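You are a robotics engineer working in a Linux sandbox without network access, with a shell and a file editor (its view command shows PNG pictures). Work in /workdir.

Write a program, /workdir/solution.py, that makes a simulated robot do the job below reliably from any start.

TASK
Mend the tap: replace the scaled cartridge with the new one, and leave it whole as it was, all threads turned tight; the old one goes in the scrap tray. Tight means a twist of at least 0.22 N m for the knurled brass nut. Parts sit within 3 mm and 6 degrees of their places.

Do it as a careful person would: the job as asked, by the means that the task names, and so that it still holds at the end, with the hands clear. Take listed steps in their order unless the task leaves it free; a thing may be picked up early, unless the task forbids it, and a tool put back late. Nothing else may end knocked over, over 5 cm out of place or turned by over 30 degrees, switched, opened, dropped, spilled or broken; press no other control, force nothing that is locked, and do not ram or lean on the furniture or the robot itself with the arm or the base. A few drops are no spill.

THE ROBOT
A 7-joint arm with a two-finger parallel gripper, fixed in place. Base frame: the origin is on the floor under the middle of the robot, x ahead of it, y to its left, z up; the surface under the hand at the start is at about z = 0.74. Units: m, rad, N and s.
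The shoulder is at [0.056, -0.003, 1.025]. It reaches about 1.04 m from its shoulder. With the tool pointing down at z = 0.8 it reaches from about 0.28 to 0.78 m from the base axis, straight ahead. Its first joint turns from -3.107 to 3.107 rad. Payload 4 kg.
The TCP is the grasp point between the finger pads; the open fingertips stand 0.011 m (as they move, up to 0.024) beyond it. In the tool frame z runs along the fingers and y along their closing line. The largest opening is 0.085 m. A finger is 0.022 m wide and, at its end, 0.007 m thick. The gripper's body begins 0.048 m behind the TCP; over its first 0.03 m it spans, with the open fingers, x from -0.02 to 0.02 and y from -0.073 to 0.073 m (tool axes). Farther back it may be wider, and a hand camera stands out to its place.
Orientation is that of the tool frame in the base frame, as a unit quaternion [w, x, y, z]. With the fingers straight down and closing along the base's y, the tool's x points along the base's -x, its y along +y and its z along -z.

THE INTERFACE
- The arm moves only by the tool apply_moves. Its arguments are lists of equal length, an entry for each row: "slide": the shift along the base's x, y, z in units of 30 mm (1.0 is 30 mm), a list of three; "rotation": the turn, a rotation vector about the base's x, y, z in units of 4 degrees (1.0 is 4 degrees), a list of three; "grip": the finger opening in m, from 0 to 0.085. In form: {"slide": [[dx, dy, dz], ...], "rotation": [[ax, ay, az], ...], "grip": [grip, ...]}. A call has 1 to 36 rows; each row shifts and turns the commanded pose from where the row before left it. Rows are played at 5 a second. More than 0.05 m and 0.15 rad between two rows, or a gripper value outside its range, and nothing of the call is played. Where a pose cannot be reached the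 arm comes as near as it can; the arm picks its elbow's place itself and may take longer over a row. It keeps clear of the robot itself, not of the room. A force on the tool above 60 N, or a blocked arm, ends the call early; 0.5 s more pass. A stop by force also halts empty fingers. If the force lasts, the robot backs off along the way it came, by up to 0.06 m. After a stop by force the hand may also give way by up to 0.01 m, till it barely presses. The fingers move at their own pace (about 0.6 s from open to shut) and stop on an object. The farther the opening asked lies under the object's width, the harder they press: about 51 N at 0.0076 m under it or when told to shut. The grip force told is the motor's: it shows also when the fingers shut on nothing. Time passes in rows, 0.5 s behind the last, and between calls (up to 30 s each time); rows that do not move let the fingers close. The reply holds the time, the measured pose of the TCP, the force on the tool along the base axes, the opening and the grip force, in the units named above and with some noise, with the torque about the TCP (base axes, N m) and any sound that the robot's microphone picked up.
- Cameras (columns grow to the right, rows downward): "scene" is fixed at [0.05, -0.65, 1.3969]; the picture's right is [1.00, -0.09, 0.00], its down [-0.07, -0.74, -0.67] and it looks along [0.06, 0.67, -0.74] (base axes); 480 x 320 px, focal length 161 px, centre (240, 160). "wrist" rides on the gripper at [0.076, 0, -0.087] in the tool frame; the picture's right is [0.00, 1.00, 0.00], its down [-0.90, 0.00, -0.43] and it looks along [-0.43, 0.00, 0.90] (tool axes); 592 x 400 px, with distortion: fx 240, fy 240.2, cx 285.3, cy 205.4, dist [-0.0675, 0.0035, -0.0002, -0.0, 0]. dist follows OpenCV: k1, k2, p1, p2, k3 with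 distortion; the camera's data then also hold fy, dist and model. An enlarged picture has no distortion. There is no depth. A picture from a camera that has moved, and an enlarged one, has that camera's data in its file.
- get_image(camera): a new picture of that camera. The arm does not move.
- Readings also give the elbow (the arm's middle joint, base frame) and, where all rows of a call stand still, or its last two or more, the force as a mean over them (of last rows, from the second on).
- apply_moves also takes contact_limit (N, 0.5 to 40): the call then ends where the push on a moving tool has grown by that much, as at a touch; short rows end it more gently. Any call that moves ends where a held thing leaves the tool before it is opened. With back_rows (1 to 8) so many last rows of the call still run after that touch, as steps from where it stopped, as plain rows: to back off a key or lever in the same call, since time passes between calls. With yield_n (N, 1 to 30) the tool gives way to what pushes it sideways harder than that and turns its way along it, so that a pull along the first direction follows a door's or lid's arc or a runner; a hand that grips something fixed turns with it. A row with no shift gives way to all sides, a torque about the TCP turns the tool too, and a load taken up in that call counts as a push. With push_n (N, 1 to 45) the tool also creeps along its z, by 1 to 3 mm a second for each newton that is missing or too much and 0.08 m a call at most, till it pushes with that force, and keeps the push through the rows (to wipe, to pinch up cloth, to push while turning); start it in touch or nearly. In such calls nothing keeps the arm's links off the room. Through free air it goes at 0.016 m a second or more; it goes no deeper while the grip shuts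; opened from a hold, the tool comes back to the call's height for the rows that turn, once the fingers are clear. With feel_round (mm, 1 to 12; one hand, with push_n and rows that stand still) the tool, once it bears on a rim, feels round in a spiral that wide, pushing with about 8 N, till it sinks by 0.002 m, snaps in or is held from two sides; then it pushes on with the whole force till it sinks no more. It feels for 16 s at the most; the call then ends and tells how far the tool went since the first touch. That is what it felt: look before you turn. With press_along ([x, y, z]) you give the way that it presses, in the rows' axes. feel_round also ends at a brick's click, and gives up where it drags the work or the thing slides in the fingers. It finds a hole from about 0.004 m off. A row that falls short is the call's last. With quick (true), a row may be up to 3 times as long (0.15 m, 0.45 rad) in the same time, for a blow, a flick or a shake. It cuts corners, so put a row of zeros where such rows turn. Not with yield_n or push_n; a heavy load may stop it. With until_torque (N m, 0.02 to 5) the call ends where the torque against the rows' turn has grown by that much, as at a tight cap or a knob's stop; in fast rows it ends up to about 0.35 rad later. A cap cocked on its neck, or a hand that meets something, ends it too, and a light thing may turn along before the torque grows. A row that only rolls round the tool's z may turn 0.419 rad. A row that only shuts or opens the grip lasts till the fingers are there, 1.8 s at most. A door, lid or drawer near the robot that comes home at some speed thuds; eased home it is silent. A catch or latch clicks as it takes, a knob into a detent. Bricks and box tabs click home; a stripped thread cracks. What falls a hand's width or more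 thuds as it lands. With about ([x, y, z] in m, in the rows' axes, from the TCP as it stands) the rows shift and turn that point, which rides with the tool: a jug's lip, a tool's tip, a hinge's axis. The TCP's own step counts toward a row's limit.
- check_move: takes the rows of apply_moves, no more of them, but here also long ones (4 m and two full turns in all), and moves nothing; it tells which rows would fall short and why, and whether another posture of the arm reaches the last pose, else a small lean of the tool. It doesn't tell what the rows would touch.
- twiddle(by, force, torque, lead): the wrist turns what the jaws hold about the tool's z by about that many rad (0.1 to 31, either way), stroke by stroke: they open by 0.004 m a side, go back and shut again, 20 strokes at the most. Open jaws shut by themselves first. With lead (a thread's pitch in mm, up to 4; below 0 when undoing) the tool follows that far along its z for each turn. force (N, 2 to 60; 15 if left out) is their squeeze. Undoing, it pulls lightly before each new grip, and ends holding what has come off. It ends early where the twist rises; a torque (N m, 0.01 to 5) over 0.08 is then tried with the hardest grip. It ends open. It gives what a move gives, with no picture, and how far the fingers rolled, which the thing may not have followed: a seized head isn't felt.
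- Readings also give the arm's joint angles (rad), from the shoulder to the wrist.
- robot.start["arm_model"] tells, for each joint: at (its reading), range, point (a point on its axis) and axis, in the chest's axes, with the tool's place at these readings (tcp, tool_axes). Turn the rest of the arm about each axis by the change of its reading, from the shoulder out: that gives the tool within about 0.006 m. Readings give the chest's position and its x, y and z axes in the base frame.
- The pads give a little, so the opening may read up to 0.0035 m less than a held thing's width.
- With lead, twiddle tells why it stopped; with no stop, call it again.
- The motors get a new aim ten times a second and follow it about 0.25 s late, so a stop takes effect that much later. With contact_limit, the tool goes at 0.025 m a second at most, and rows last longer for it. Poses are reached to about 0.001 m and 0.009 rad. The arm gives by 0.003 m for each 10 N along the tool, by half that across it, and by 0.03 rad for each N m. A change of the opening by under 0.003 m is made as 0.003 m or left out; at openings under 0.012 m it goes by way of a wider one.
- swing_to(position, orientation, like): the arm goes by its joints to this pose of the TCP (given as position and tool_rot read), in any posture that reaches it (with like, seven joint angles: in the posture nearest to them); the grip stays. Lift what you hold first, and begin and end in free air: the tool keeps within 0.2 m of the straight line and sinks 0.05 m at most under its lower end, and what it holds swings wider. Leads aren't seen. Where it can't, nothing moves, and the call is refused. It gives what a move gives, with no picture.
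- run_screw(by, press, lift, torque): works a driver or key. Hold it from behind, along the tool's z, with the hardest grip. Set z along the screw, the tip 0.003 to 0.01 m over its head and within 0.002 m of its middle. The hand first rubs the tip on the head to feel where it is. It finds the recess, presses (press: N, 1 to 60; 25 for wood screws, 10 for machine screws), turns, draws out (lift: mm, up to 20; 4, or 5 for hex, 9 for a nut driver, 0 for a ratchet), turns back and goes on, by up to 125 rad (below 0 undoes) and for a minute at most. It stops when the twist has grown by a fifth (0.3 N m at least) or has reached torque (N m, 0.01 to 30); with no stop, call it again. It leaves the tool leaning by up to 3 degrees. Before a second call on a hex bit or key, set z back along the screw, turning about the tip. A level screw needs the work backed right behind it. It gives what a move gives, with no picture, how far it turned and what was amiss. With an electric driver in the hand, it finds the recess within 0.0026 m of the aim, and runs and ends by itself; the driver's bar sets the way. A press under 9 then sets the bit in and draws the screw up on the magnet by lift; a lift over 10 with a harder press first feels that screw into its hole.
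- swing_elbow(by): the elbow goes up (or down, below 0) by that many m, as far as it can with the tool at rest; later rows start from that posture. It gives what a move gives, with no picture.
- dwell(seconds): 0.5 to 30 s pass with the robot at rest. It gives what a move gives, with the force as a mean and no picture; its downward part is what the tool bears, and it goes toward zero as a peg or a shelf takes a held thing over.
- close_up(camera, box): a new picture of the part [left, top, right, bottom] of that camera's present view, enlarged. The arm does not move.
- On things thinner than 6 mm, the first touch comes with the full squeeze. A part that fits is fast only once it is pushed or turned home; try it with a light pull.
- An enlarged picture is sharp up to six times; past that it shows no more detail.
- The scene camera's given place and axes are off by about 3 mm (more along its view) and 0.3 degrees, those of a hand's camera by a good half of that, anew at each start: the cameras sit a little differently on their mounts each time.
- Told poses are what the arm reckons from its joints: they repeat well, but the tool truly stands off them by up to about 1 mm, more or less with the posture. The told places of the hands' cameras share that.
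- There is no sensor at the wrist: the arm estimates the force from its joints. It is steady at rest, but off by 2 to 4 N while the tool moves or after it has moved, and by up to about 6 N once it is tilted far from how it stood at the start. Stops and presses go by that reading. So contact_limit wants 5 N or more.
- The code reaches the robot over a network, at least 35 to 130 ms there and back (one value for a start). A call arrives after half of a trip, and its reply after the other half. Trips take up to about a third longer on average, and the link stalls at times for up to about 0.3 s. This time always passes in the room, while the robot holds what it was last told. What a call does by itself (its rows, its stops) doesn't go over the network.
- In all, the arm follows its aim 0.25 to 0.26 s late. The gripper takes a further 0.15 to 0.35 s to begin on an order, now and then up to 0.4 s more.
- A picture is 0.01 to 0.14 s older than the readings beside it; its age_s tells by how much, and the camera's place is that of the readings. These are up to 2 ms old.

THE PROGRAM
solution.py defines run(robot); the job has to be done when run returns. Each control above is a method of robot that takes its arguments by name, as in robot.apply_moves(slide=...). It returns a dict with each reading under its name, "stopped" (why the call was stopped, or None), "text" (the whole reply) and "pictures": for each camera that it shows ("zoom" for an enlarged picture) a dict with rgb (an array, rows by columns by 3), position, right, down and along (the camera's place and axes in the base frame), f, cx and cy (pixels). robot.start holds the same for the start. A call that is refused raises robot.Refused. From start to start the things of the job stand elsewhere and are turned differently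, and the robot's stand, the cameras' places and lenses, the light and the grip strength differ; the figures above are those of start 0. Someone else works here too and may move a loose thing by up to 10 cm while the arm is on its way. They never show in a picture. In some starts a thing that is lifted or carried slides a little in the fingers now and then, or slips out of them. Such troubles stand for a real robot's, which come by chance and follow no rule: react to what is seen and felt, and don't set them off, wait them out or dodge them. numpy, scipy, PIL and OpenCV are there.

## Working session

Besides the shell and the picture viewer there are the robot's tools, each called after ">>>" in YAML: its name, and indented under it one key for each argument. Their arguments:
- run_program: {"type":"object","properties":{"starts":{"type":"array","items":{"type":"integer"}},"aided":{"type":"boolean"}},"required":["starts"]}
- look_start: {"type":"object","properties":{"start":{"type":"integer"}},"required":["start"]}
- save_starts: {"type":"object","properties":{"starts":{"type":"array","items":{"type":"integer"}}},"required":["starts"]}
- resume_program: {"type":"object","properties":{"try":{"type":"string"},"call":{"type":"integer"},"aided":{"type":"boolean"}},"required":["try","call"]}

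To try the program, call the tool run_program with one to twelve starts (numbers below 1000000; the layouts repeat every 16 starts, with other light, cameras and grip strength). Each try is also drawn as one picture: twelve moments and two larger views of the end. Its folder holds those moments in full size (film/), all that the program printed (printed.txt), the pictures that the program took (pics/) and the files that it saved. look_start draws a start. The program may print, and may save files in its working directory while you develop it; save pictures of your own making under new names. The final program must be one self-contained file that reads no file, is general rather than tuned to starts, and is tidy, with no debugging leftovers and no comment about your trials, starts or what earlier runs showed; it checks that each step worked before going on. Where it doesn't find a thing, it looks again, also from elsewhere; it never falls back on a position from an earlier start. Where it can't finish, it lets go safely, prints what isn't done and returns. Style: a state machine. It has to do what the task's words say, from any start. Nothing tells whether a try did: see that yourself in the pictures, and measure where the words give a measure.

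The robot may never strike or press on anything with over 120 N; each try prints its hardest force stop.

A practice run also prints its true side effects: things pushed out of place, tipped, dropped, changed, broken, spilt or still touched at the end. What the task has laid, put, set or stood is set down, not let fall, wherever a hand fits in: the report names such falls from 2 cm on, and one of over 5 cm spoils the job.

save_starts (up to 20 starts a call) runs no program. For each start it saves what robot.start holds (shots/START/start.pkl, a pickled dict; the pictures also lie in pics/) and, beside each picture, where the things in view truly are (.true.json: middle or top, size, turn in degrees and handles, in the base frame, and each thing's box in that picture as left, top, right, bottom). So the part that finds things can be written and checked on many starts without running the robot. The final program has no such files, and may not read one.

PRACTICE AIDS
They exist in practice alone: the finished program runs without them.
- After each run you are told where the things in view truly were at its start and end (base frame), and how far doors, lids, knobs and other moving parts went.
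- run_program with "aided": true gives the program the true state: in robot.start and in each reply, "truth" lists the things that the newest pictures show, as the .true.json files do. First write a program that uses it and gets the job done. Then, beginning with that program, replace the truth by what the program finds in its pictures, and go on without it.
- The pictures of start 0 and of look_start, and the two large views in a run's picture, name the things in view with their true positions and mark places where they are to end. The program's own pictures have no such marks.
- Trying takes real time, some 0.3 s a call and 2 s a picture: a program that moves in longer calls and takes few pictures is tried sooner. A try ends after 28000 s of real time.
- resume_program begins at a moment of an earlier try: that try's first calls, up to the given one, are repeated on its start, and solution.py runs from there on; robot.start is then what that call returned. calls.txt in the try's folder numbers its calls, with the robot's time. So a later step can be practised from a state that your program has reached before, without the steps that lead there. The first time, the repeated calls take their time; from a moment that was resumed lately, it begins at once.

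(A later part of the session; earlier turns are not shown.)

```bash
cd /workdir && cat src/d_vision.py src/e_find.py
```

```text
# ---------------------------------------------------------------------------- seeing

def nudged(delta, about):
    """The motion by a shift and a rotation vector that are given in the frame `about`."""
    return about @ frame(delta[:3], turn(delta[3:])) @ np.linalg.inv(about)


def colour_mask(rgb, colour):
    r, g, b = np.moveaxis(np.asarray(rgb, np.float32) + 1, -1, 0)
    high, low = np.maximum(np.maximum(r, g), b), np.minimum(np.minimum(r, g), b)
    return {
        "blue": lambda: (r < 0.58 * b) & (g < 0.85 * b) & (b > 30),
        "red": lambda: (np.maximum(g, b) < 0.55 * r) & (r > 45),
        "wood": lambda: (g > 0.6 * r) & (g < 0.9 * r) & (b > 0.28 * r) & (b < 0.7 * r) & (r > 85),
        "brass": lambda: (g > 0.55 * r) & (g < 1.03 * r) & (b < 0.8 * g) & (r > 35),
        "scale": lambda: (g > 0.8 * r) & (b > 0.55 * r) & (b < 0.88 * r) & (r > 60),
        "chrome": lambda: low > 0.6 * high,
        "grey": lambda: (low > 0.72 * high) & (high > 28),
    }[colour]()


class View:
    """A picture with its camera; for the hand camera also the hand's pose and opening."""

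    def __init__(self, picture, tool=None, gap=None, mount=np.zeros(6)):
        self.picture, self.tool, self.gap = picture, tool, gap
        axes = np.array([picture["right"], picture["down"], picture["along"]]).T
        self.told = frame(picture["position"], Rotation.from_matrix(axes).as_matrix())
        self.rgb = picture["rgb"].astype(np.float32)
        self.soft = cv2.GaussianBlur(self.rgb, (0, 0), 0.8)
        self.posts = []     # things that are known to be in the way
        self.remount(mount)

    def remount(self, mount):
        """Corrects the camera's told place by a shift and a turn in its own axes."""
        self.camera = self.told @ frame(mount[:3], turn(mount[3:]))
        self.eye = self.camera[:3, 3]

    def project(self, points):
        local = (points - self.eye) @ self.camera[:3, :3]
        depth = np.maximum(local[..., 2], 0.01)
        x, y = local[..., 0] / depth, local[..., 1] / depth
        p = self.picture
        if p.get("dist") is not None:
            k1, k2, p1, p2, k3 = p["dist"]
            r2 = np.minimum(x * x + y * y, 3.0)
            gain = 1 + r2 * (k1 + r2 * (k2 + r2 * k3))
            x, y = (x * gain + 2 * p1 * x * y + p2 * (r2 + 2 * x * x),
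                    y * gain + 2 * p2 * x * y + p1 * (r2 + 2 * y * y))
        return np.stack([p["cx"] + p["f"] * x, p["cy"] + p.get("fy", p["f"]) * y], -1) - 0.5

    def scale(self, point):
        """Pixels to a mm at that point."""
        return self.picture["f"] * MM / ((point - self.eye) @ self.camera[:3, 2])

    def frames(self, pixels):
        rows, columns = self.rgb.shape[:2]
        return ((pixels > 1) & (pixels < [columns - 2, rows - 2])).all(axis=-1)

    def hand_hides(self, points):
        if self.tool is None:
            return np.zeros(len(points), bool)
        to_tool = np.linalg.inv(self.tool)
        eye, local = carry(to_tool, self.eye), carry(to_tool, points)
        hidden = np.zeros(len(points), bool)
        tip, half = fingertip(self.gap), self.gap / 2 + 0.3 * MM
        for low, high in (((-0.0115, half, -0.05), (0.0115, half + 0.009, tip + 0.5 * MM)),
                          ((-0.018, half + 0.002, -0.05), (0.018, half + 0.022, tip - 0.022)),
                          ((-0.02, half + 0.002, -0.08), (0.02, 0.075, tip - 0.04)),
                          ((-0.038, 0, -0.15), (0.021, 0.045, -0.046))):
            for side in ((1, 1, 1), (1, -1, 1)):
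                way = (local - eye) * side + 1e-9
                a, b = (low - eye * side) / way, (high - eye * side) / way
                enter, leave = np.minimum(a, b).max(axis=1), np.maximum(a, b).min(axis=1)
                hidden |= (enter < leave) & (enter < 1) & (leave > 0)
        return hidden

    def posts_hide(self, points):
        hidden, way = np.zeros(len(points), bool), self.eye - points
        for x, y, radius, top in self.posts:
            apart = [x, y] - points[:, :2]
            nearest = (apart * way[:, :2]).sum(1) / ((way[:, :2] ** 2).sum(1) + 1e-9)
            share = np.clip(nearest, 0, (top - points[:, 2]) / way[:, 2])
            passing = np.hypot(*(apart - share[:, None] * way[:, :2]).T)
            hidden |= (points[:, 2] < top) & (passing < radius)
        return hidden

    def shows(self, points):
        hidden = self.hand_hides(points) | self.posts_hide(points)
        return self.frames(self.project(points)) & ~hidden

    def colours(self, points):
        return sample(self.rgb, self.project(points))

    def outline(self, part, pose):
        """The part's edge points and tangents (in its own frame) that this view shows."""
        points, tangents = part.edges(carry(np.linalg.inv(pose), self.eye))
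        shown = self.shows(carry(pose, points))
        return points[shown], tangents[shown]

    def normals(self, points, tangents):
        pixels = self.project(points)
        along = self.project(points + tangents * 0.2 * MM) - pixels
        along /= np.linalg.norm(along, axis=-1, keepdims=True) + 1e-9
        return pixels, along[..., ::-1] * [-1, 1]

    def slopes(self, blur):
        """The products xx, xy and yy of the picture's slopes, after a blur in pixels."""
        blur = max(0.8, blur)
        soft = cv2.GaussianBlur(self.rgb, (0, 0), blur)
        gx, gy = (cv2.Sobel(soft, -1, *order) * blur / 8 for order in ((1, 0), (0, 1)))
        return np.stack([(gx * gx).mean(-1), (gx * gy).mean(-1), (gy * gy).mean(-1)], -1)

    def score(self, outline, poses, blur):
        """For each pose, how well the outline lies on edges of the picture (0 to 1).
        blur is in mm at the part."""
        points, tangents = outline
        if len(points) < 8:
            return np.zeros(len(poses))
        slopes = self.slopes(blur * self.scale(poses[0][:3, 3]))
        scores = []
        for batch in np.array_split(poses, 1 + len(poses) // 1500):
            axes = batch[:, :3, :3].transpose(0, 2, 1)
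            pixels, n = self.normals(points @ axes + batch[:, None, :3, 3], tangents @ axes)
            edges = edge_across(sample(slopes, pixels), n) * self.frames(pixels)
            scores.append(edges.mean(axis=1))
        return np.concatenate(scores)

    def nearest_edges(self, points, tangents, window):
        """The edge next to each outline point, looked for `window` mm across the outline."""
        pixels, normal = self.normals(points, tangents)
        window = max(1.5, window * self.scale(points.mean(axis=0)))
        offsets = np.arange(-window - 1.5, window + 1.51, 0.25)
        line = pixels[:, None] + offsets[:, None] * normal[:, None]
        along = (normal[:, ::-1] * [1, -1])[:, None]
        profile = sum(sample(self.soft, line + k * along) for k in (-3, -1.5, 0, 1.5, 3)) / 5
        slope = np.linalg.norm(profile[:, 8:] - profile[:, :-8], axis=-1)
        offsets = offsets[4:-4]
        peaks = slope == ndimage.maximum_filter1d(slope, 7, axis=1)
        peaks[:, [0, -1]] = False
        weight = peaks * np.sqrt(slope) * np.exp(-(offsets / window) ** 2)
        best = weight.argmax(axis=1)
        strength = (slope * peaks)[np.arange(len(best)), best]
        trust = np.clip((strength - 5) / 15, 0, 1)
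        return pixels + normal * offsets[best][:, None], normal, trust


def edge_across(slopes, normal):
    """How clearly these slopes make an edge across a normal (0 to 1)."""
    xx, xy, yy = np.moveaxis(slopes, -1, 0)
    nx, ny = np.moveaxis(normal, -1, 0)
    across = xx * nx * nx + 2 * xy * nx * ny + yy * ny * ny
    edge = np.maximum(np.sqrt(np.abs(across)) - 1.5 * np.sqrt(np.abs(xx + yy - across)), 0)
    return edge / (edge + 5)


def sample(image, pixels):
    """The image's values at pixels given in an array of any shape."""
    listed = np.asarray(pixels, np.float32).reshape(-1, 2)
    grid = np.pad(listed, ((0, -len(listed) % 1024), (0, 0))).reshape(-1, 1024, 2)
    values = cv2.remap(image, grid, None, cv2.INTER_LINEAR, borderMode=cv2.BORDER_REPLICATE)
    return values.reshape(-1, 3)[:len(listed)].reshape(*pixels.shape[:-1], 3)


def fit_edges(views, part, place, freedom, windows=(1.2, 0.8, 0.5, 0.4, 0.4), all_round=False):
    """Pulls a part's outline onto the edges in the views. place(parameters) gives the part's pose;
    freedom tells how far each parameter is likely to be from zero. Gives the parameters and the
    share of the outline that ends up on an edge (with all_round: in its worst direction)."""
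    x, share = np.zeros(len(freedom)), 0.0
    for window in windows:
        pose = place(x * freedom)
        seen = []
        for view in views:
            points, tangents = view.outline(part, pose)
            if len(points) >= 8:
                found = view.nearest_edges(carry(pose, points), tangents @ pose[:3, :3].T, window)
                seen.append((view, points, *found, view.scale(pose[:3, 3])))
        if not seen:
            return x * freedom, 0.0

        def misses(y):
            moved = place(y * freedom)
            return np.concatenate([((view.project(carry(moved, points)) - edge) * normal).sum(1)
                                   / scale for view, points, edge, normal, _, scale in seen])

        trust = np.concatenate([entry[4] for entry in seen])
        for _ in range(3):
            miss = misses(x)
            slopes = np.stack([(misses(x + 1e-3 * e) - miss) / 1e-3 for e in np.eye(len(x))], 1)
            weight = trust / (1 + (miss / (0.4 * window)) ** 2) / 0.4 ** 2
            x = x - np.linalg.solve(slopes.T @ (slopes * weight[:, None]) + np.eye(len(x)),
                                    slopes.T @ (weight * miss) + x)
        hits = (np.abs(misses(x)) < 0.75 * window) & (trust > 0.15)
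        share = hits.mean()
        if all_round:
            ways = np.array([heading(way)[:2] for way in np.arange(8) * math.pi / 8])
            facing = (np.vstack([entry[3] for entry in seen]) @ ways.T) ** 2
            share = (hits @ facing / facing.sum(axis=0)).min()
    place(x * freedom)
    return x * freedom, share


def refine(views, part, pose, freedom, about=None, **options):
    """Fits a pose that is already nearly right; freedom is in mm and degrees in the frame about."""
    about = frame(pose[:3, 3]) if about is None else about
    delta, share = fit_edges(views, part, lambda d: nudged(d, about) @ pose,
                             np.multiply(freedom, [MM] * 3 + [DEG] * 3), **options)
    return nudged(delta, about) @ pose, share


def pose_grid(pose, about, *ranges):
    """Poses from shifts (mm) and turns (degrees) in the frame about; a range is (most, step)."""
    axes = [np.arange(-(most // step), most // step + 1) * step for most, step in ranges]
    deltas = np.stack(np.meshgrid(*axes, indexing="ij"), -1).reshape(-1, 6)
    motions = np.tile(np.eye(4), (len(deltas), 1, 1))
    motions[:, :3, :3], motions[:, :3, 3] = turn(deltas[:, 3:] * DEG), deltas[:, :3] * MM
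    return about @ motions @ np.linalg.inv(about) @ pose


def best_poses(poses, scores, count, apart=2.5 * MM):
    """The best poses that lie apart from each other."""
    scores, chosen = scores.copy(), []
    while len(chosen) < count and scores.max() > 0:
        chosen.append(poses[scores.argmax()])
        scores[np.linalg.norm(poses[:, :3, 3] - chosen[-1][:3, 3], axis=1) < apart] = 0
    return chosen


FIXED = (0, 1)


class Votes:
    """Scores an outline at all places round a point at once, by sliding it over a view's edges."""
    CELL, RIM, WAYS = 1.5, 36, 12

    def __init__(self, view, centre, spread):
        self.view, self.centre = view, view.project(centre)
        self.shift = int(spread / MM / self.CELL)
        self.cell = self.CELL * view.scale(centre)
        cells = np.arange(-self.shift - self.RIM, self.shift + self.RIM + 1)
        pixels = self.centre + np.stack(np.meshgrid(cells, cells), -1) * self.cell
        slopes = sample(view.slopes(0.5 * self.cell), pixels)
        edges = np.stack([edge_across(slopes, heading(way)[:2]) * view.frames(pixels)
                          for way in np.arange(self.WAYS) * math.pi / self.WAYS])
        edges = 0.5 * edges + 0.5 * ndimage.maximum_filter(edges, (1, 3, 3))
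        self.edges = np.lib.stride_tricks.sliding_window_view(
            edges.astype(np.float32), [2 * self.shift + 1] * 2, axis=(1, 2))

    def cells(self, points, most):
        cells = np.rint((self.view.project(points) - self.centre) / self.cell).astype(int)
        return tuple(np.clip(cells, -most, most).T[::-1] + most)

    def tally(self, part, pose):
        """The score of the part's outline for each shift from this pose."""
        points, tangents = part.edges(carry(np.linalg.inv(pose), self.view.eye))
        points, tangents = carry(pose, points[::2]), tangents[::2] @ pose[:3, :3].T
        normals = self.view.normals(points, tangents)[1]
        ways = np.rint(np.arctan2(normals[:, 1], normals[:, 0]) / math.pi * self.WAYS).astype(int)
        return self.edges[(ways % self.WAYS, *self.cells(points, self.RIM))].mean(axis=0)


class Plan:
    """A view redrawn from above, on a level square of the given height."""
    CELL = 0.002

    def __init__(self, view, centre, half, z):
        self.corner = at_height(centre, z) - [half, half, 0]
        count = int(2 * half / self.CELL)
        self.points = self.point(np.stack(np.meshgrid(np.arange(count), np.arange(count)), -1))
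        self.rgb = view.colours(self.points)
        self.seen = view.shows(self.points.reshape(-1, 3)).reshape(count, count)
        grey = self.seen & colour_mask(self.rgb, "grey")
        light = cv2.GaussianBlur(self.rgb.mean(axis=-1), (0, 0), 0.8)
        self.light = light / (np.median(light[grey]) if grey.any() else 1)
        self.bench = grey & (self.light > 0.45) & (self.light < 1.75)
        self.busy = ndimage.morphological_gradient(self.light, 3) > 0.3

    def point(self, cell):
        cell = np.asarray(cell, float)
        return self.corner + np.concatenate([cell, 0 * cell[..., :1]], -1) * self.CELL

    def blobs(self, mask, smallest, largest, bridge=0.006):
        """Patches of the mask with bench round them, as (middle, sides, yaw of the long side)."""
        size = 2 * int(bridge / self.CELL / 2) + 1
        disc = cv2.getStructuringElement(cv2.MORPH_ELLIPSE, (size, size))
        mask = cv2.morphologyEx((mask & self.seen).astype(np.uint8), cv2.MORPH_CLOSE, disc)
        found = []
        for contour in cv2.findContours(mask, cv2.RETR_EXTERNAL, cv2.CHAIN_APPROX_NONE)[0]:
            middle, sides, angle = cv2.minAreaRect(contour)
            sides = (np.array(sides) + 1) * self.CELL
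            if sides.min() < smallest or sides.max() > largest:
                continue
            body = cv2.fillConvexPoly(np.zeros_like(mask), cv2.convexHull(contour), 1)
            near, far = (cv2.dilate(body, np.ones((n, n), np.uint8)) > 0 for n in (7, 19))
            if (self.bench & far & ~near).sum() > 0.3 * (far & ~near).sum():
                found.append((self.point(middle), np.sort(sides)[::-1],
                              (angle + 90 * (sides[1] > sides[0])) * DEG))
        return sorted(found, key=lambda blob: -blob[1].prod())


def find_standing(view, part, near, spread):
    """Looks for a part that stands upright within `spread` mm of a pose. Gives its pose and the
    share of its outline that the picture bears out."""
    body = replace(part, lines=[])
    poses = pose_grid(near, frame(near[:3, 3]), (spread, 1), (spread, 1), *[FIXED] * 4)
    fits = [(near, 0.0)]
    for pose in best_poses(poses, view.score(view.outline(body, near), poses, 0.7), 4):
        pose, share = refine([view], body, pose, [2, 2, 0.3, 0.01, 0.01, 0.01])
        if part.lines:
            pose, share = refine([view], part, find_yaw(view, part, pose),
                                 [1, 1, 0.3, 0.01, 0.01, 3], windows=(0.8, 0.5, 0.4, 0.4))
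        fits.append((pose, share * looks_right([view], part, pose)))
    return max(fits, key=lambda fit: fit[1])


def find_fallen(views, part, near, hints, possible):
    """Looks for a part that lies any way round, near a point or at one of the poses in hints.
    possible(part, pose) tells at which poses it can rest."""
    body, middle = replace(part, lines=[]), UP * part.height / 2
    spread = 0.075 if part.handle else 0.05
    steps = [np.arange(-most, most + MM, 2 * MM) for most in (spread, spread, 0.026)]
    places = near + np.stack(np.meshgrid(*steps), -1).reshape(-1, 3)
    for x, y, radius, top in views[0].posts:
        beside = np.hypot(*(places[:, :2] - [x, y]).T) > radius
        places = places[beside | (places[:, 2] > top - 0.04)]
    votes = [Votes(view, near, spread + 0.01) for view in views]
    cells = [each.cells(places, each.shift) for each in votes]
    found = []
    for axes in directions(9 * DEG):
        pose = frame(near - axes @ middle, axes)
        scores = sum(each.tally(body, pose)[at] for each, at in zip(votes, cells))
        scores[places[:, 2] - near[2] + carry(pose, body.skin)[:, 2].min() < BENCH - 3 * MM] = 0
        pose = frame(places[scores.argmax()] - near) @ pose
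        if looks_right(views, part, pose):
            found.append((scores.max(), pose))
    seeds = []
    for _, pose in sorted(found, key=lambda each: -each[0]):
        if all(np.linalg.norm(carry(pose, middle) - carry(seed, middle)) > 5 * MM
               or pose[:3, 2] @ seed[:3, 2] < 0.93 for seed in seeds):
            seeds.append(pose)
    fits = [(frame(near), 0.0)]
    for pose in hints + seeds[:14]:
        pose, _ = refine(views, body, pose, [2, 2, 2, 5, 5, 0.01], pose @ frame(middle),
                         windows=(2.5, 1.5, 1))
        if part.handle:
            poses = pose_grid(pose, pose, *[FIXED] * 5, (180, 1))
            scores = sum(view.score(straight_edges(part), poses, 1.5) for view in views)
            pose = poses[scores.argmax()]
        pose, share = refine(views, part if part.handle else body, pose,
                             [2, 2, 2, 4, 4, 3 if part.handle else 0.01], pose @ frame(middle),
                             windows=(2, 1.5, 1, 0.7, 0.5), all_round=True)
        if (looks_right(views, part, pose) and possible(part, pose)
                and np.mean([view.shows(carry(pose, part.skin)) for view in views]) > 0.4):
            fits.append((pose, share))
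    pose, share = max(fits, key=lambda fit: fit[1])
    if part.reversible and pose[2, 2] < 0:
        pose = pose @ frame(UP * part.height, turn([0, math.pi, 0]))
    return pose, share


def directions(step):
    """Axes whose z points every way, about a step apart."""
    for tilt in np.arange(0, math.pi + step / 2, step):
        count = 1 + int(2 * math.pi * abs(math.sin(tilt)) / step)
        for yaw in np.linspace(0, 2 * math.pi, count, endpoint=False):
            yield turn(UP * yaw) @ turn([0, tilt, 0])


def straight_edges(part):
    return [np.vstack(column) for column in zip(*(segment(*ends) for ends in part.lines))]


def find_yaw(view, part, pose):
    """Turns a pose about its axis till the handle or the key lies where the picture shows it."""
    poses = pose_grid(pose, pose, *[FIXED] * 5, (180, 1))
    if part.keyed:
        key = np.array([[19.2, y, KEY_TOP] for y in (-3, -1.5, 0, 1.5, 3)]) * MM
        points = np.array([carry(p, key) for p in poses])
        scores = view.colours(points)[..., 0].mean(axis=1)
        eye = carry(np.linalg.inv(pose), view.eye)
        middles = carry(np.linalg.inv(pose), points[:, 2])
        scores[part.contains(sight_lines(middles, eye)).any(axis=1)] = 0
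    else:
        scores = view.score(straight_edges(part), poses, 0.7)
    return poses[ndimage.gaussian_filter1d(scores, 1.5, mode="wrap").argmax()]


def looks_right(views, part, pose):
    """Whether the part's face has the part's colour."""
    points = carry(pose, circle(*part.face)[0])
    colours = np.vstack([view.colours(points)[view.shows(points)] for view in views])
    return len(colours) > 4 and colour_mask(colours, part.colour).mean() > 0.3


def find_held(view, part, near, slack):
    """Looks for a part between the pads, where it can slide and swing but hardly move sideways.
    slack is how far it may be from a pose, in mm and in degrees."""
    pads = view.tool @ frame([0, 0, fingertip(view.gap) - 0.01])
    slide, swing = slack
    poses = pose_grid(near, pads, (slide, 1), (1.5, 0.75), (slide, 1), FIXED, (swing, 2), FIXED)
    scores = view.score(view.outline(part, near), poses, 0.6)
    spin = 2 * bool(part.lines) + 0.01
    options = dict(about=pads, windows=(0.8, 0.6, 0.4, 0.3, 0.3))
    unmoved = refine([view], part, near, [0.7, 0.7, 0.5, 0.1, 0.2, spin], **options)
    fits = [refine([view], part, pose, [1.5, 0.7, 1.5, 0.3, 2, spin], **options)
            for pose in [near] + best_poses(poses, scores, 4, 1.5 * MM)]
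    moved = max(fits, key=lambda fit: fit[1])
    return moved if moved[1] > unmoved[1] + 0.08 else unmoved


def find_block(view, middle, yaw):
    """Fits the tap's block to a patch of wood with this middle and this long side."""
    near = upright(at_height(middle, BENCH), yaw + math.pi / 2)
    view.posts = [(*middle[:2], 0.028, BENCH + TAP_TOP)]
    poses = pose_grid(near, near, (20, 2), (20, 2), FIXED, FIXED, FIXED, (12, 2))
    pose = poses[view.score(view.outline(BLOCK, near), poses, 1.5).argmax()]
    return refine([view], BLOCK, pose, [3, 3, 3, 0.01, 0.01, 2], windows=(3, 2, 1.5, 1.2))


def find_changes(before, after, centre):
    """Places on the bench where two sets of views from the same poses differ, clearest first."""
    change, count = 0, 0
    for old, new in zip(before, after):
        old, new = (Plan(view, centre, 0.6, BENCH + 0.012) for view in (old, new))
        was, now = (np.log(cv2.GaussianBlur(plan.rgb, (0, 0), 1) + 15) for plan in (old, new))
        seen = old.seen & new.seen
        now -= np.median((now - was)[seen], axis=0)
        spread = np.ones((3, 3))
        beyond = np.maximum(now - cv2.dilate(was, spread), cv2.erode(was, spread) - now).max(-1)
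        change, count = change + seen * np.clip(beyond - 0.1, 0, 0.3), count + seen
    change = cv2.GaussianBlur(change / np.maximum(count, 1.5), (0, 0), 5)
    peaks = (change == ndimage.maximum_filter(change, 45)) & (change > 0.04)
    return list(new.points[peaks][np.argsort(-change[peaks])])
```

```bash
cd /workdir && cat src/f_eyes.py src/f_grips.py
```

```text
class Eyes:
    """Takes the pictures, and knows how the hand camera really sits on its mount."""

    def __init__(self, robot, arm):
        self.robot, self.arm = robot, arm
        self.mount = np.zeros(6)
        self.hands = []     # the hand's pose in the camera's frame, as read at each view
        self.first = View(robot.start["pictures"]["wrist"], arm.pose, arm.gap)
        self.offset = flat(carry(np.linalg.inv(arm.pose), self.first.eye))

    def view(self, picture):
        """The hand's pose is taken from the camera's, as the arm creeps after its last reading."""
        view = View(picture, gap=self.arm.gap, mount=self.mount)
        self.hands.append(np.linalg.inv(view.told) @ self.arm.pose)
        view.tool = view.told @ np.median(self.hands, axis=0)
        return view

    def scene(self):
        return View(self.robot.get_image(camera="scene")["pictures"]["scene"])

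    def wide(self):
        return self.view(self.robot.get_image(camera="wrist")["pictures"]["wrist"])

    def close(self, point, half):
        """An enlarged view that reaches about `half` to either side of a point."""
        self.arm.settle()
        point = carry(self.first.tool @ np.linalg.inv(self.arm.pose), point)
        size = np.array(self.first.rgb.shape[1::-1], float)
        box = size * np.clip(2 * half / MM * self.first.scale(point) / size[1], 1 / 6, 1)
        corner = np.clip(self.first.project(point) - box / 2, 0, size - box)
        sides = [int(side) for side in (*corner, *(corner + box))]
        return self.view(self.robot.close_up(camera="wrist", box=sides)["pictures"]["zoom"])

    def calibrate(self, views, pose):
        """Fits the tap's block and the camera's mount together, from views at several yaws."""
        def place(x):
            for view in views:
                view.remount(x[3:])
            return upright(pose[:3, 3] + [x[0], x[1], 0], yaw_of(pose) + x[2])

        for each in views:
            each.posts = [(*pose[:2, 3], 0.028, BENCH + TAP_TOP)]
        freedom = np.array([10 * MM, 10 * MM, 5 * DEG] + [3 * MM] * 3 + [0.2 * DEG] * 3)
        x, share = fit_edges(views, BLOCK, place, freedom, windows=(7, 5, 3, 2, 1, 0.6, 0.6))
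        self.mount = x[3:]
        return place(x), share

    def blobs(self, view, colour, z, smallest, largest, bridge=0.01):
        """Patches of a colour on the bench within the arm's reach, the largest first."""
        plan = Plan(view, self.arm.shoulder, 1.05, BENCH + z)
        if colour == "chrome":
            mask = plan.busy | ~plan.bench
        else:
            mask = colour_mask(plan.rgb, colour)
        if colour != "red":
            mask &= ~ndimage.binary_dilation(colour_mask(plan.rgb, "red"), iterations=3)
        return [blob for blob in plan.blobs(mask, smallest, largest, bridge)
                if 0.2 < self.arm.radius(blob[0]) < 1.0]


# ---------------------------------------------------------------------------- the bench

class Bench:
    """What stands where, and where there is room."""

    def __init__(self, parts, arm):
        self.parts, self.arm = parts, arm
        self.tap = None
        self.tray = None
        self.plan = None
        self.bare = None    # cells of the plan that show the bench top
        self.clear = None   # distance from each cell to the clutter at the bench's far side
        self.used = []      # spots at which parts have been set down

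    def seat(self, part):
        """The pose of a part that is fitted; a key lies opposite the spout."""
        return self.tap @ upright(UP * part.seat * MM, math.pi * part.keyed)

    def seats(self, part, pose):
        """Whether a part at this pose sits in its place on the tap."""
        off = np.linalg.inv(self.seat(part)) @ pose
        return (flat(off[:3, 3]) < 5 * MM and abs(off[2, 3]) < 8 * MM and tilt_of(off) < 12 * DEG
                and (not part.handle or abs(yaw_of(off)) < 15 * DEG))

    def bears(self, part, pose):
        """Whether a part can rest at this pose: on top of the tap, or down beside it."""
        local = np.linalg.inv(self.tap) @ pose
        skin, middle = carry(local, part.skin), carry(local, UP * part.height / 2)
        on_block = (np.abs(skin[:, :2]) < BLOCK_SIZE / 2 - 0.005).all(axis=1)
        height = (skin[:, 2] - on_block * BLOCK_TOP * MM).min()
        if height > TRAY_RIM + 0.006:
            return flat(middle) < 0.04 and middle[2] > part.seat * MM + part.height / 2 - 0.008
        return height > -0.006 and np.hypot(*skin[:, :2].T).min() > 0.02

    def is_alone(self, part, pose):
        """Whether there is nothing near a part at this pose that could be mistaken for it."""
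        skin = carry(pose, part.skin) * [1, 1, 0]
        return min(self.room(skin, 0, part), self.room_from_clutter(skin, 0)) > 0.02

    def in_tray(self, point):
        return (np.abs(carry(np.linalg.inv(self.tray), point)[:2]) < TRAY_SIZE / 2).all()

    def tap_top(self):
        tops = [part.seat * MM + part.height for part in self.parts if part.place == "tap"]
        return BENCH + max([NECK_TOP] + tops)

    def chart(self, views):
        """Maps the bare bench that these views show."""
        plans = [Plan(view, self.tap[:3, 3], 0.6, BENCH) for view in views]
        self.plan = plans[0]
        self.bare = ndimage.median_filter(np.any([plan.bench for plan in plans], axis=0), 3)
        near = np.linalg.norm(self.plan.points[..., :2] - self.arm.shoulder[:2], axis=-1) < 0.45
        free = ndimage.binary_opening(self.bare, iterations=4) | near
        unseen = ~np.any([plan.seen for plan in plans], axis=0)
        free |= ndimage.binary_closing(free, iterations=30) & unseen
        free = ndimage.binary_fill_holes(free)
        inside, outside = (ndimage.distance_transform_edt(cells) for cells in (free, ~free))
        self.clear = (inside - outside) * Plan.CELL

    def posts(self, but=None):
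        """The tap and the parts, as upright posts (x, y, radius, top)."""
        posts = [(*self.tap[:2, 3], 0.026, BENCH + NECK_TOP - 0.012),
                 (*self.tap[:2, 3], 0.022, BENCH + NECK_TOP)]
        posts += [(*carry(self.tap, [x, 0, 0])[:2], 0.016, BENCH + SPOUT_TOP)
                  for x in np.linspace(0.035, SPOUT_LENGTH - 0.012, 5)]
        for part in self.parts:
            if part is not but and part.place == "tap":
                posts += list(part.posts(self.seat(part)))
            elif part is not but and part.pose is not None:
                posts += list(part.posts(part.pose))
        return np.array(posts)

    def boxes(self):
        """The block, its clamp plate and the tray's floor and walls: (pose, half sizes, top)."""
        a, b = TRAY_SIZE / 2 - 0.004
        walls = [((s * a, 0, 0), (0.004, b)) for s in (-1, 1)]
        walls += [((0, s * b, 0), (a, 0.004)) for s in (-1, 1)]
        return ([(self.tap, BLOCK_SIZE / 2, BLOCK_TOP * MM), (self.tap, (0.03, 0.11), 0.004),
                 (self.tray, (a, b), TRAY_FLOOR)]
                + [(self.tray @ frame(middle), half, TRAY_RIM) for middle, half in walls])

    def room(self, centres, radii, but):
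        """The least distance from each set of spheres to what stands on the bench, but one part."""
        def distance(apart, top):
            return np.hypot(np.maximum(apart, 0), np.maximum(centres[..., 2] - top, 0))

        least = np.inf
        for x, y, radius, top in self.posts(but):
            apart = np.hypot(centres[..., 0] - x, centres[..., 1] - y) - radius
            least = np.minimum(least, distance(apart, top))
        for pose, half, top in self.boxes():
            apart = np.maximum(np.abs(carry(np.linalg.inv(pose), centres)[..., :2]) - half, 0)
            least = np.minimum(least, distance(np.linalg.norm(apart, axis=-1), BENCH + top))
        return (least - radii).min(axis=-1)

    def room_from_clutter(self, centres, radii):
        cells = np.rint((centres - self.plan.corner)[..., :2] / Plan.CELL).astype(int)
        column, row = np.moveaxis(np.clip(cells, 0, len(self.clear) - 1), -1, 0)
        return (self.clear[row, column] - radii).min(axis=-1)

    def is_open(self, point):
        """Whether a point lies on the open bench, or at least at the edge of it."""
        return self.room_from_clutter(point[None], 0) > -0.035

    def spots(self):
        """Bare places not used so far; roomy ones near the tap and the robot come first."""
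        room = ndimage.distance_transform_edt(self.bare)[::8, ::8].ravel() * Plan.CELL
        points = self.plan.points[::8, ::8].reshape(-1, 3)
        for spot in self.used:
            room = np.minimum(room, np.linalg.norm(points - spot, axis=1) - 0.03)
        radii = np.linalg.norm(points[:, :2] - self.arm.shoulder[:2], axis=1)
        cost = (np.linalg.norm(points - self.tap[:3, 3], axis=1) + 3 * np.maximum(0.09 - room, 0)
                + 2 * np.maximum(np.abs(radii - 0.52) - 0.08, 0))
        usable = (room > 0.05) & (radii > 0.34) & (radii < 0.66)
        return points[usable][np.argsort(cost[usable])]


# ---------------------------------------------------------------------------- grips

PLAY = 0.02             # how much wider than a fallen part the fingers open
RELEASE = 0.01          # and how much wider to let it go
RETREAT = 0.1           # how far the hand then draws back
PAD_MIDDLE = 0.009      # from the fingertip


def pad_middle(gap):
    return UP * (fingertip(gap) - PAD_MIDDLE)


def hand_spheres(*gaps):
    """The hand at these openings as spheres in the tool frame: their centres and their radii."""
    half = [(0.078, 0.008, -0.094, 0.019)]
    for gap in np.minimum(gaps, WIDE_OPEN):
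        y, tip = gap / 2, fingertip(gap)
        half += [(x, y + out, tip, 0) for x in (-0.011, 0, 0.011) for out in (0, 0.007)]
        half += [(x, y + 0.005, tip - 0.016, 0.005) for x in (-0.006, 0.006)]
        half += [(0, y + 0.012, tip - 0.032, 0.012), (0, y + 0.014, tip - 0.052, 0.016),
                 (0, 0.044 + 0.08 * gap, -0.075, 0.022)]
    spheres = np.array(half + [(x, -y, z, r) for x, y, z, r in half] + [(0, 0, -0.097, 0.052)]
                       + [(0, 0, z, 0.048) for z in (-0.15, -0.2, -0.25, -0.3, -0.34)])
    return spheres[:, :3], spheres[:, 3]


def carry_each(poses, points):
    return points @ poses[:, :3, :3].transpose(0, 2, 1) + poses[:, None, :3, 3]


def plain_grip(part, pose, yaw, lean=0.0):
    """The hand's pose that holds an upright part in the usual way."""
    tips = (pose[:3, 3] + UP * (part.hold * MM + 0.011 * abs(math.sin(lean)))
            - heading(yaw) * 0.0095 * math.sin(lean))
    return hand_at(tips, yaw, lean) @ frame(-UP * fingertip(part.width * MM))


def grips_along(half, width):
    """The hand's poses round a pinch, and how much of its line of touch each has on the pads."""
    hands, covers = [], []
    for swing, offset in itertools.product(np.arange(0, 360, 5) * DEG,
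                                           np.linspace(-1, 1, 15) * (half + PAD_MIDDLE)):
        line = np.linspace(-half, half, 20) - offset
        across, depth = line * math.sin(swing), PAD_MIDDLE + line * math.cos(swing)
        cover = 2 * half * np.mean((np.abs(across) < 0.0105) & (depth > 0.001) & (depth < 0.035))
        if cover > 0.004:
            hands.append(hand_at(UP * offset, 0, swing) @ frame(-pad_middle(width)))
            covers.append(cover)
    return np.array(hands), np.array(covers)


def nearest_upright(part, hands, width):
    """How near to upright each hand pose (in the part's frame) can bring the part on the bench.
    Gives which way is up in the part's frame as it touches, and the angle by which the hand can
    then roll it on between the pads. A part that would fall over again is laid on its side."""
    centres, radii = hand_spheres(width, width + RELEASE)
    tilts = np.arange(0, 181, 3) * DEG
    back = -hands[:, :3, 2] * [1, 1, 0] + [1e-9, 0, 0]
    back /= np.linalg.norm(back, axis=1, keepdims=True)
    ups = np.cos(tilts)[:, None] * UP + np.sin(tilts)[:, None] * back[:, None]
    pads = (ups * carry_each(hands, pad_middle(width)[None])).sum(axis=-1)
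    hang = pads - (ups @ carry_each(hands, centres).transpose(0, 2, 1) - radii).min(axis=-1)
    height = pads - (ups @ part.skin.T).min(axis=-1)
    steps, steady = np.arange(len(tilts)), np.searchsorted(tilts, part.steady)
    leverage = np.gradient(height, tilts, axis=1)
    rolls = np.logical_and.accumulate((leverage > 0.028) | (steps <= steady), axis=1)
    ends = np.where(rolls, np.minimum(steps, steady), steps)
    floor = np.take_along_axis(height, ends, axis=1) - hang
    each, best = np.arange(len(hands)), np.minimum(floor, 3 * MM).argmax(axis=1)
    best[tilts[ends[each, best]] > part.tipping] = np.abs(tilts - part.flank * DEG).argmin()
    return ups[each, best], (tilts - tilts[ends])[each, best]


def fallen_grips(part, bench):
    """Grips on a part that lies anyhow, as (hand pose, width). First come those that have room,
    hold it well, and can set it down nearest to upright."""
    options = []
    for pinch, half, width in part.pinches():
        hands, covers = grips_along(half, width)
        hands = pinch @ hands
        centres, radii = hand_spheres(width, width + PLAY)
        placed = carry_each(part.pose @ hands, centres)
        floor = (placed[..., 2] - radii).min(axis=1) - BENCH
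        keep = (floor > 1.5 * MM) & ((part.pose @ hands)[:, 2, 2] < -0.15)
        hands, covers, placed, floor = hands[keep], covers[keep], placed[keep], floor[keep]
        body = radii > 0.013
        own = np.array([(cdist(each, part.skin).min(axis=1) - radii[body]).min()
                        for each in carry_each(hands, centres[body])])
        room = bench.room(placed, radii, part)
        ups, rolls = nearest_upright(part, hands, width)
        tilts = np.arccos(ups[:, 2])
        downward = [-(part.pose @ hands)[:, 2, 2], -(ups * hands[:, :3, 2]).sum(axis=1)]
        leans = np.arccos(np.clip(downward, -1, 1))
        merits = (2.5 * np.minimum(covers / 0.012, 1) + width / 0.03
                  + np.minimum(room / 0.008, 1.5) + np.minimum(floor / 0.01, 0.5)
                  + np.minimum(bench.room_from_clutter(placed, radii) / 0.03, 0)
                  - 3 * (tilts - rolls > part.steady + 4 * DEG) - tilts / (35 * DEG)
                  - 0.3 * (leans ** 2).sum(axis=0))
        options += [(merit, part.pose @ hand, width)
                    for merit, hand, free in zip(merits, hands, (room > MM) & (own > MM)) if free]
    return [option[1:] for option in sorted(options, key=lambda option: -option[0])]
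```

```bash
cd /workdir && md5sum solution.py && cp solution.py solution_clean_v1.py.bak && tail -5 solution.py
```

```text
76e202473ebf576374a2e549bcfd4b1c  solution.py
            self.regroup()


def run(robot):
    Job(robot).run()
```

>>> run_program:
  starts: [200,201,202,203,204,205,206,207,208,209,210,211]

```text
start 200: the program ran to its end; ended at 837 s after 369 calls; force stops 0; side effects: none; picture: runs/046_start200/film.png
truly, at the start (base frame, m): new cartridge middle [0.591, -0.34, 0.779], turned -17.0 degrees; chrome dome middle [0.453, -0.523, 0.848], turned -135.0 degrees; tap lever middle [0.429, -0.5, 0.886], turned -135.0 degrees; scrap tray top [0.264, -0.653, 0.744], turned -135.0 degrees
truly, at the end (base frame, m): new cartridge middle [0.454, -0.524, 0.847], turned -135.0 degrees; red limit ring middle [0.453, -0.523, 0.863], turned -133.0 degrees; knurled brass nut middle [0.453, -0.523, 0.841], turned 39.0 degrees; chrome dome middle [0.453, -0.523, 0.848], turned -135.0 degrees; tap lever middle [0.429, -0.5, 0.886], turned -135.0 degrees; scaled cartridge middle [0.264, -0.656, 0.783], turned -163.0 degrees; scrap tray top [0.264, -0.653, 0.744], turned -135.0 degrees; scrap tray middle [0.264, -0.653, 0.755], turned -135.0 degrees

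start 201: the program ran to its end; ended at 919 s after 421 calls; force stops 0; side effects: none; picture: runs/046_start201/film.png
truly, at the start (base frame, m): new cartridge middle [0.48, -0.657, 0.779], turned 173.0 degrees; chrome dome middle [0.453, -0.523, 0.848], turned -135.0 degrees; tap lever middle [0.429, -0.5, 0.886], turned -135.0 degrees; scrap tray top [0.264, -0.653, 0.744], turned -135.0 degrees
truly, at the end (base frame, m): new cartridge middle [0.454, -0.524, 0.847], turned -135.0 degrees; red limit ring middle [0.453, -0.524, 0.863], turned -134.0 degrees; knurled brass nut middle [0.453, -0.523, 0.841], turned 30.0 degrees; chrome dome middle [0.453, -0.523, 0.848], turned -135.0 degrees; tap lever middle [0.429, -0.5, 0.886], turned -135.0 degrees; scaled cartridge middle [0.265, -0.653, 0.783], turned -162.0 degrees; scrap tray top [0.264, -0.653, 0.744], turned -135.0 degrees; scrap tray middle [0.264, -0.653, 0.755], turned -135.0 degrees
truly, parts that move: plumbing tool box lid turns from 0 (shut) to 105 (open) degrees: -0 at the start, -0 to -0 on the way, -0 at the end

start 202: the program ran to its end; ended at 955 s after 442 calls; force stops 0; side effects: none; picture: runs/046_start202/film.png
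truly, at the start (base frame, m): new cartridge middle [0.445, -0.29, 0.779], turned 60.0 degrees; chrome dome middle [0.523, -0.452, 0.848], turned -135.0 degrees; tap lever middle [0.5, -0.429, 0.886], turned -135.0 degrees; scrap tray top [0.335, -0.582, 0.744], turned -135.0 degrees
truly, at the end (base frame, m): new cartridge middle [0.525, -0.454, 0.847], turned -136.0 degrees; red limit ring middle [0.523, -0.453, 0.863], turned -135.0 degrees; knurled brass nut middle [0.523, -0.452, 0.841], turned 76.0 degrees; chrome dome middle [0.523, -0.452, 0.848], turned -139.0 degrees; tap lever middle [0.5, -0.429, 0.886], turned -136.0 degrees; scaled cartridge middle [0.334, -0.584, 0.783], turned -155.0 degrees; scrap tray top [0.335, -0.582, 0.744], turned -135.0 degrees; scrap tray middle [0.335, -0.582, 0.755], turned -135.0 degrees
nut, park: the part has slipped out of the fingers
dome, pick: it is no longer where it was

start 203: the program ran to its end; ended at 806 s after 359 calls; force stops 0; side effects: none; picture: runs/046_start203/film.png
truly, at the start (base frame, m): new cartridge middle [0.349, -0.294, 0.779], turned -104.0 degrees; chrome dome middle [0.488, -0.346, 0.848], turned -135.0 degrees; tap lever middle [0.464, -0.323, 0.886], turned -135.0 degrees; scrap tray top [0.299, -0.476, 0.744], turned -135.0 degrees
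truly, at the end (base frame, m): new cartridge middle [0.489, -0.348, 0.847], turned -135.0 degrees; red limit ring middle [0.488, -0.348, 0.863], turned -135.0 degrees; knurled brass nut middle [0.488, -0.346, 0.842], turned 29.0 degrees; chrome dome middle [0.488, -0.346, 0.848], turned -136.0 degrees; tap lever middle [0.465, -0.324, 0.886], turned -135.0 degrees; scaled cartridge middle [0.299, -0.478, 0.783], turned -153.0 degrees; scrap tray top [0.299, -0.476, 0.744], turned -135.0 degrees; scrap tray middle [0.299, -0.476, 0.755], turned -135.0 degrees
truly, parts that move: plumbing tool box lid turns from 0 (shut) to 105 (open) degrees: -0 at the start, -0 to -0 on the way, -0 at the end

start 204: the program ran to its end; ended at 872 s after 397 calls; force stops 0; side effects: none; picture: runs/046_start204/film.png
truly, at the start (base frame, m): new cartridge middle [0.605, -0.29, 0.779], turned 87.0 degrees; chrome dome middle [0.453, -0.382, 0.848], turned -135.0 degrees; tap lever middle [0.429, -0.358, 0.886], turned -135.0 degrees; scrap tray top [0.264, -0.511, 0.744], turned -135.0 degrees
truly, at the end (base frame, m): new cartridge middle [0.454, -0.383, 0.847], turned -135.0 degrees; red limit ring middle [0.453, -0.382, 0.863], turned -135.0 degrees; knurled brass nut middle [0.453, -0.382, 0.841], turned 23.0 degrees; chrome dome middle [0.453, -0.382, 0.848], turned -134.0 degrees; tap lever middle [0.429, -0.358, 0.886], turned -136.0 degrees; scaled cartridge middle [0.265, -0.511, 0.783], turned -159.0 degrees; scrap tray top [0.264, -0.511, 0.744], turned -135.0 degrees; scrap tray middle [0.264, -0.511, 0.755], turned -135.0 degrees
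truly, parts that move: plumbing tool box lid turns from 0 (shut) to 105 (open) degrees: -0 at the start, -0 to -0 on the way, -0 at the end
nut, fit: the part has slipped out of the fingers

start 205: the program ran to its end; ended at 799 s after 356 calls; force stops 0; side effects: none; picture: runs/046_start205/film.png
truly, at the start (base frame, m): new cartridge middle [0.362, -0.306, 0.779], turned 92.0 degrees; chrome dome middle [0.417, -0.488, 0.848], turned -135.0 degrees; tap lever middle [0.394, -0.464, 0.886], turned -135.0 degrees; scrap tray top [0.229, -0.617, 0.744], turned -135.0 degrees
truly, at the end (base frame, m): new cartridge middle [0.419, -0.489, 0.847], turned -135.0 degrees; red limit ring middle [0.418, -0.488, 0.863], turned -134.0 degrees; knurled brass nut middle [0.417, -0.488, 0.841], turned -137.0 degrees; chrome dome middle [0.417, -0.488, 0.848], turned -135.0 degrees; tap lever middle [0.394, -0.464, 0.886], turned -135.0 degrees; scaled cartridge middle [0.229, -0.617, 0.783], turned -165.0 degrees; scrap tray top [0.229, -0.617, 0.744], turned -135.0 degrees; scrap tray middle [0.229, -0.617, 0.755], turned -135.0 degrees

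start 206: the program ran to its end; ended at 807 s after 362 calls; force stops 0; side effects: none; picture: runs/046_start206/film.png
truly, at the start (base frame, m): new cartridge middle [0.477, -0.339, 0.779], turned -118.0 degrees; chrome dome middle [0.417, -0.488, 0.848], turned -135.0 degrees; tap lever middle [0.394, -0.464, 0.886], turned -135.0 degrees; scrap tray top [0.228, -0.617, 0.744], turned -135.0 degrees
truly, at the end (base frame, m): new cartridge middle [0.419, -0.489, 0.847], turned -135.0 degrees; red limit ring middle [0.417, -0.488, 0.863], turned -134.0 degrees; knurled brass nut middle [0.417, -0.488, 0.842], turned 27.0 degrees; chrome dome middle [0.417, -0.488, 0.848], turned -135.0 degrees; tap lever middle [0.394, -0.464, 0.886], turned -136.0 degrees; scaled cartridge middle [0.23, -0.621, 0.783], turned -165.0 degrees; scrap tray top [0.228, -0.617, 0.744], turned -135.0 degrees; scrap tray middle [0.228, -0.617, 0.755], turned -135.0 degrees; leaflet middle [0.578, -0.636, 0.873], turned -130.0 degrees
truly, parts that move: plumbing tool box lid turns from 0 (shut) to 105 (open) degrees: -0 at the start, -0 to -0 on the way, -0 at the end

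start 207: the program ran to its end; ended at 1017 s after 493 calls; force stops 0; side effects: none; picture: runs/046_start207/film.png
truly, at the start (base frame, m): new cartridge middle [0.512, -0.462, 0.779], turned -171.0 degrees; chrome dome middle [0.382, -0.523, 0.848], turned -135.0 degrees; tap lever middle [0.358, -0.5, 0.886], turned -135.0 degrees; scrap tray top [0.193, -0.653, 0.744], turned -135.0 degrees
truly, at the end (base frame, m): new cartridge middle [0.383, -0.525, 0.847], turned -135.0 degrees; red limit ring middle [0.383, -0.523, 0.863], turned -130.0 degrees; knurled brass nut middle [0.382, -0.523, 0.841], turned -144.0 degrees; chrome dome middle [0.382, -0.523, 0.848], turned -135.0 degrees; tap lever middle [0.358, -0.5, 0.886], turned -135.0 degrees; scaled cartridge middle [0.193, -0.653, 0.783], turned -169.0 degrees; scrap tray top [0.193, -0.653, 0.744], turned -135.0 degrees; scrap tray middle [0.193, -0.653, 0.755], turned -135.0 degrees
truly, parts that move: plumbing tool box lid turns from 0 (shut) to 105 (open) degrees: -0 at the start, -0 to -0 on the way, -0 at the end
lever, fit: the part has slipped out of the fingers
lever, pick: it is no longer where it was

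start 208: the program ran to its end; ended at 807 s after 356 calls; force stops 0; side effects: none; picture: runs/046_start208/film.png
truly, at the start (base frame, m): new cartridge middle [0.323, -0.442, 0.779], turned 59.0 degrees; chrome dome middle [0.453, -0.453, 0.848], turned -135.0 degrees; tap lever middle [0.429, -0.429, 0.886], turned -135.0 degrees; scrap tray top [0.264, -0.582, 0.744], turned -135.0 degrees
truly, at the end (base frame, m): new cartridge middle [0.454, -0.454, 0.847], turned -135.0 degrees; red limit ring middle [0.453, -0.453, 0.863], turned -134.0 degrees; knurled brass nut middle [0.453, -0.453, 0.842], turned 17.0 degrees; chrome dome middle [0.453, -0.453, 0.848], turned -136.0 degrees; tap lever middle [0.429, -0.429, 0.886], turned -134.0 degrees; scaled cartridge middle [0.263, -0.585, 0.783], turned -161.0 degrees; scrap tray top [0.264, -0.582, 0.744], turned -135.0 degrees; scrap tray middle [0.264, -0.582, 0.755], turned -135.0 degrees
truly, parts that move: plumbing tool box lid turns from 0 (shut) to 105 (open) degrees: -0 at the start, -0 to -0 on the way, -0 at the end

start 209: the program ran to its end; ended at 929 s after 429 calls; force stops 0; side effects: none; picture: runs/046_start209/film.png
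truly, at the start (base frame, m): new cartridge middle [0.668, -0.373, 0.779], turned 155.0 degrees; chrome dome middle [0.559, -0.488, 0.848], turned -135.0 degrees; tap lever middle [0.535, -0.464, 0.886], turned -135.0 degrees; scrap tray top [0.37, -0.617, 0.744], turned -135.0 degrees
truly, at the end (base frame, m): new cartridge middle [0.56, -0.489, 0.847], turned -136.0 degrees; red limit ring middle [0.558, -0.488, 0.863], turned -135.0 degrees; knurled brass nut middle [0.559, -0.488, 0.841], turned 16.0 degrees; chrome dome middle [0.559, -0.488, 0.848], turned -136.0 degrees; tap lever middle [0.535, -0.465, 0.886], turned -134.0 degrees; scaled cartridge middle [0.368, -0.619, 0.783], turned -153.0 degrees; scrap tray top [0.37, -0.617, 0.744], turned -135.0 degrees; scrap tray middle [0.37, -0.617, 0.755], turned -135.0 degrees
lever, pick: it is no longer where it was
lever, fit: the hand cannot get to where it has to go

start 210: the program ran to its end; ended at 874 s after 392 calls; force stops 0; side effects: none; picture: runs/046_start210/film.png
truly, at the start (base frame, m): new cartridge middle [0.564, -0.567, 0.779], turned 133.0 degrees; chrome dome middle [0.453, -0.523, 0.848], turned -135.0 degrees; tap lever middle [0.429, -0.5, 0.886], turned -135.0 degrees; scrap tray top [0.264, -0.653, 0.744], turned -135.0 degrees
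truly, at the end (base frame, m): new cartridge middle [0.454, -0.525, 0.847], turned -135.0 degrees; red limit ring middle [0.454, -0.523, 0.863], turned -134.0 degrees; knurled brass nut middle [0.453, -0.523, 0.841], turned -148.0 degrees; chrome dome middle [0.453, -0.523, 0.848], turned -133.0 degrees; tap lever middle [0.429, -0.5, 0.886], turned -134.0 degrees; scaled cartridge middle [0.266, -0.652, 0.783], turned -163.0 degrees; scrap tray top [0.264, -0.653, 0.744], turned -135.0 degrees; scrap tray middle [0.264, -0.653, 0.755], turned -135.0 degrees

start 211: the program ran to its end; ended at 843 s after 375 calls; force stops 0; side effects: none; picture: runs/046_start211/film.png
truly, at the start (base frame, m): new cartridge middle [0.554, -0.393, 0.779], turned -83.0 degrees; chrome dome middle [0.382, -0.452, 0.848], turned -135.0 degrees; tap lever middle [0.358, -0.429, 0.886], turned -135.0 degrees; scrap tray top [0.193, -0.582, 0.744], turned -135.0 degrees
truly, at the end (base frame, m): new cartridge middle [0.383, -0.454, 0.847], turned -135.0 degrees; red limit ring middle [0.382, -0.452, 0.863], turned -135.0 degrees; knurled brass nut middle [0.382, -0.452, 0.841], turned 25.0 degrees; chrome dome middle [0.382, -0.452, 0.848], turned -132.0 degrees; tap lever middle [0.358, -0.429, 0.886], turned -135.0 degrees; scaled cartridge middle [0.194, -0.584, 0.783], turned -167.0 degrees; scrap tray top [0.193, -0.582, 0.744], turned -135.0 degrees; scrap tray middle [0.193, -0.582, 0.755], turned -135.0 degrees
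truly, parts that move: plumbing tool box lid turns from 0 (shut) to 105 (open) degrees: -0 at the start, -0 to -0 on the way, -0 at the end
lever, measure_tap: the tap's block does not look as it should
```

```bash
cd /workdir && md5sum solution.py && cat src/[a-y]_*.py | md5sum && for s in 200 201 202 203 204 205 206 207 208 209 210 211; do echo "== $s"; cat runs/046_start$s/printed.txt; done; ls runs/046_start209 runs/046_start209/film; python3 -m pyflakes solution.py; grep -n -i -E "#.*\b(start [0-9]|trial|earlier run|try [0-9])" solution.py
```

```text
76e202473ebf576374a2e549bcfd4b1c  solution.py
76e202473ebf576374a2e549bcfd4b1c  -
== 200
== 201
== 202
nut, park: the part has slipped out of the fingers
dome, pick: it is no longer where it was
== 203
== 204
nut, fit: the part has slipped out of the fingers
== 205
== 206
== 207
lever, fit: the part has slipped out of the fingers
lever, pick: it is no longer where it was
== 208
== 209
lever, pick: it is no longer where it was
lever, fit: the hand cannot get to where it has to go
== 210
== 211
lever, measure_tap: the tap's block does not look as it should
runs/046_start209:
calls.txt
film
film.png
pics
printed.txt
solution.py

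runs/046_start209/film:
00_0s.png
01_19s.png
02_54s.png
03_82s.png
04_105s.png
05_134s.png
06_258s.png
07_369s.png
08_459s.png
09_566s.png
10_800s.png
11_929s.png
python3.13: No module named pyflakes
```

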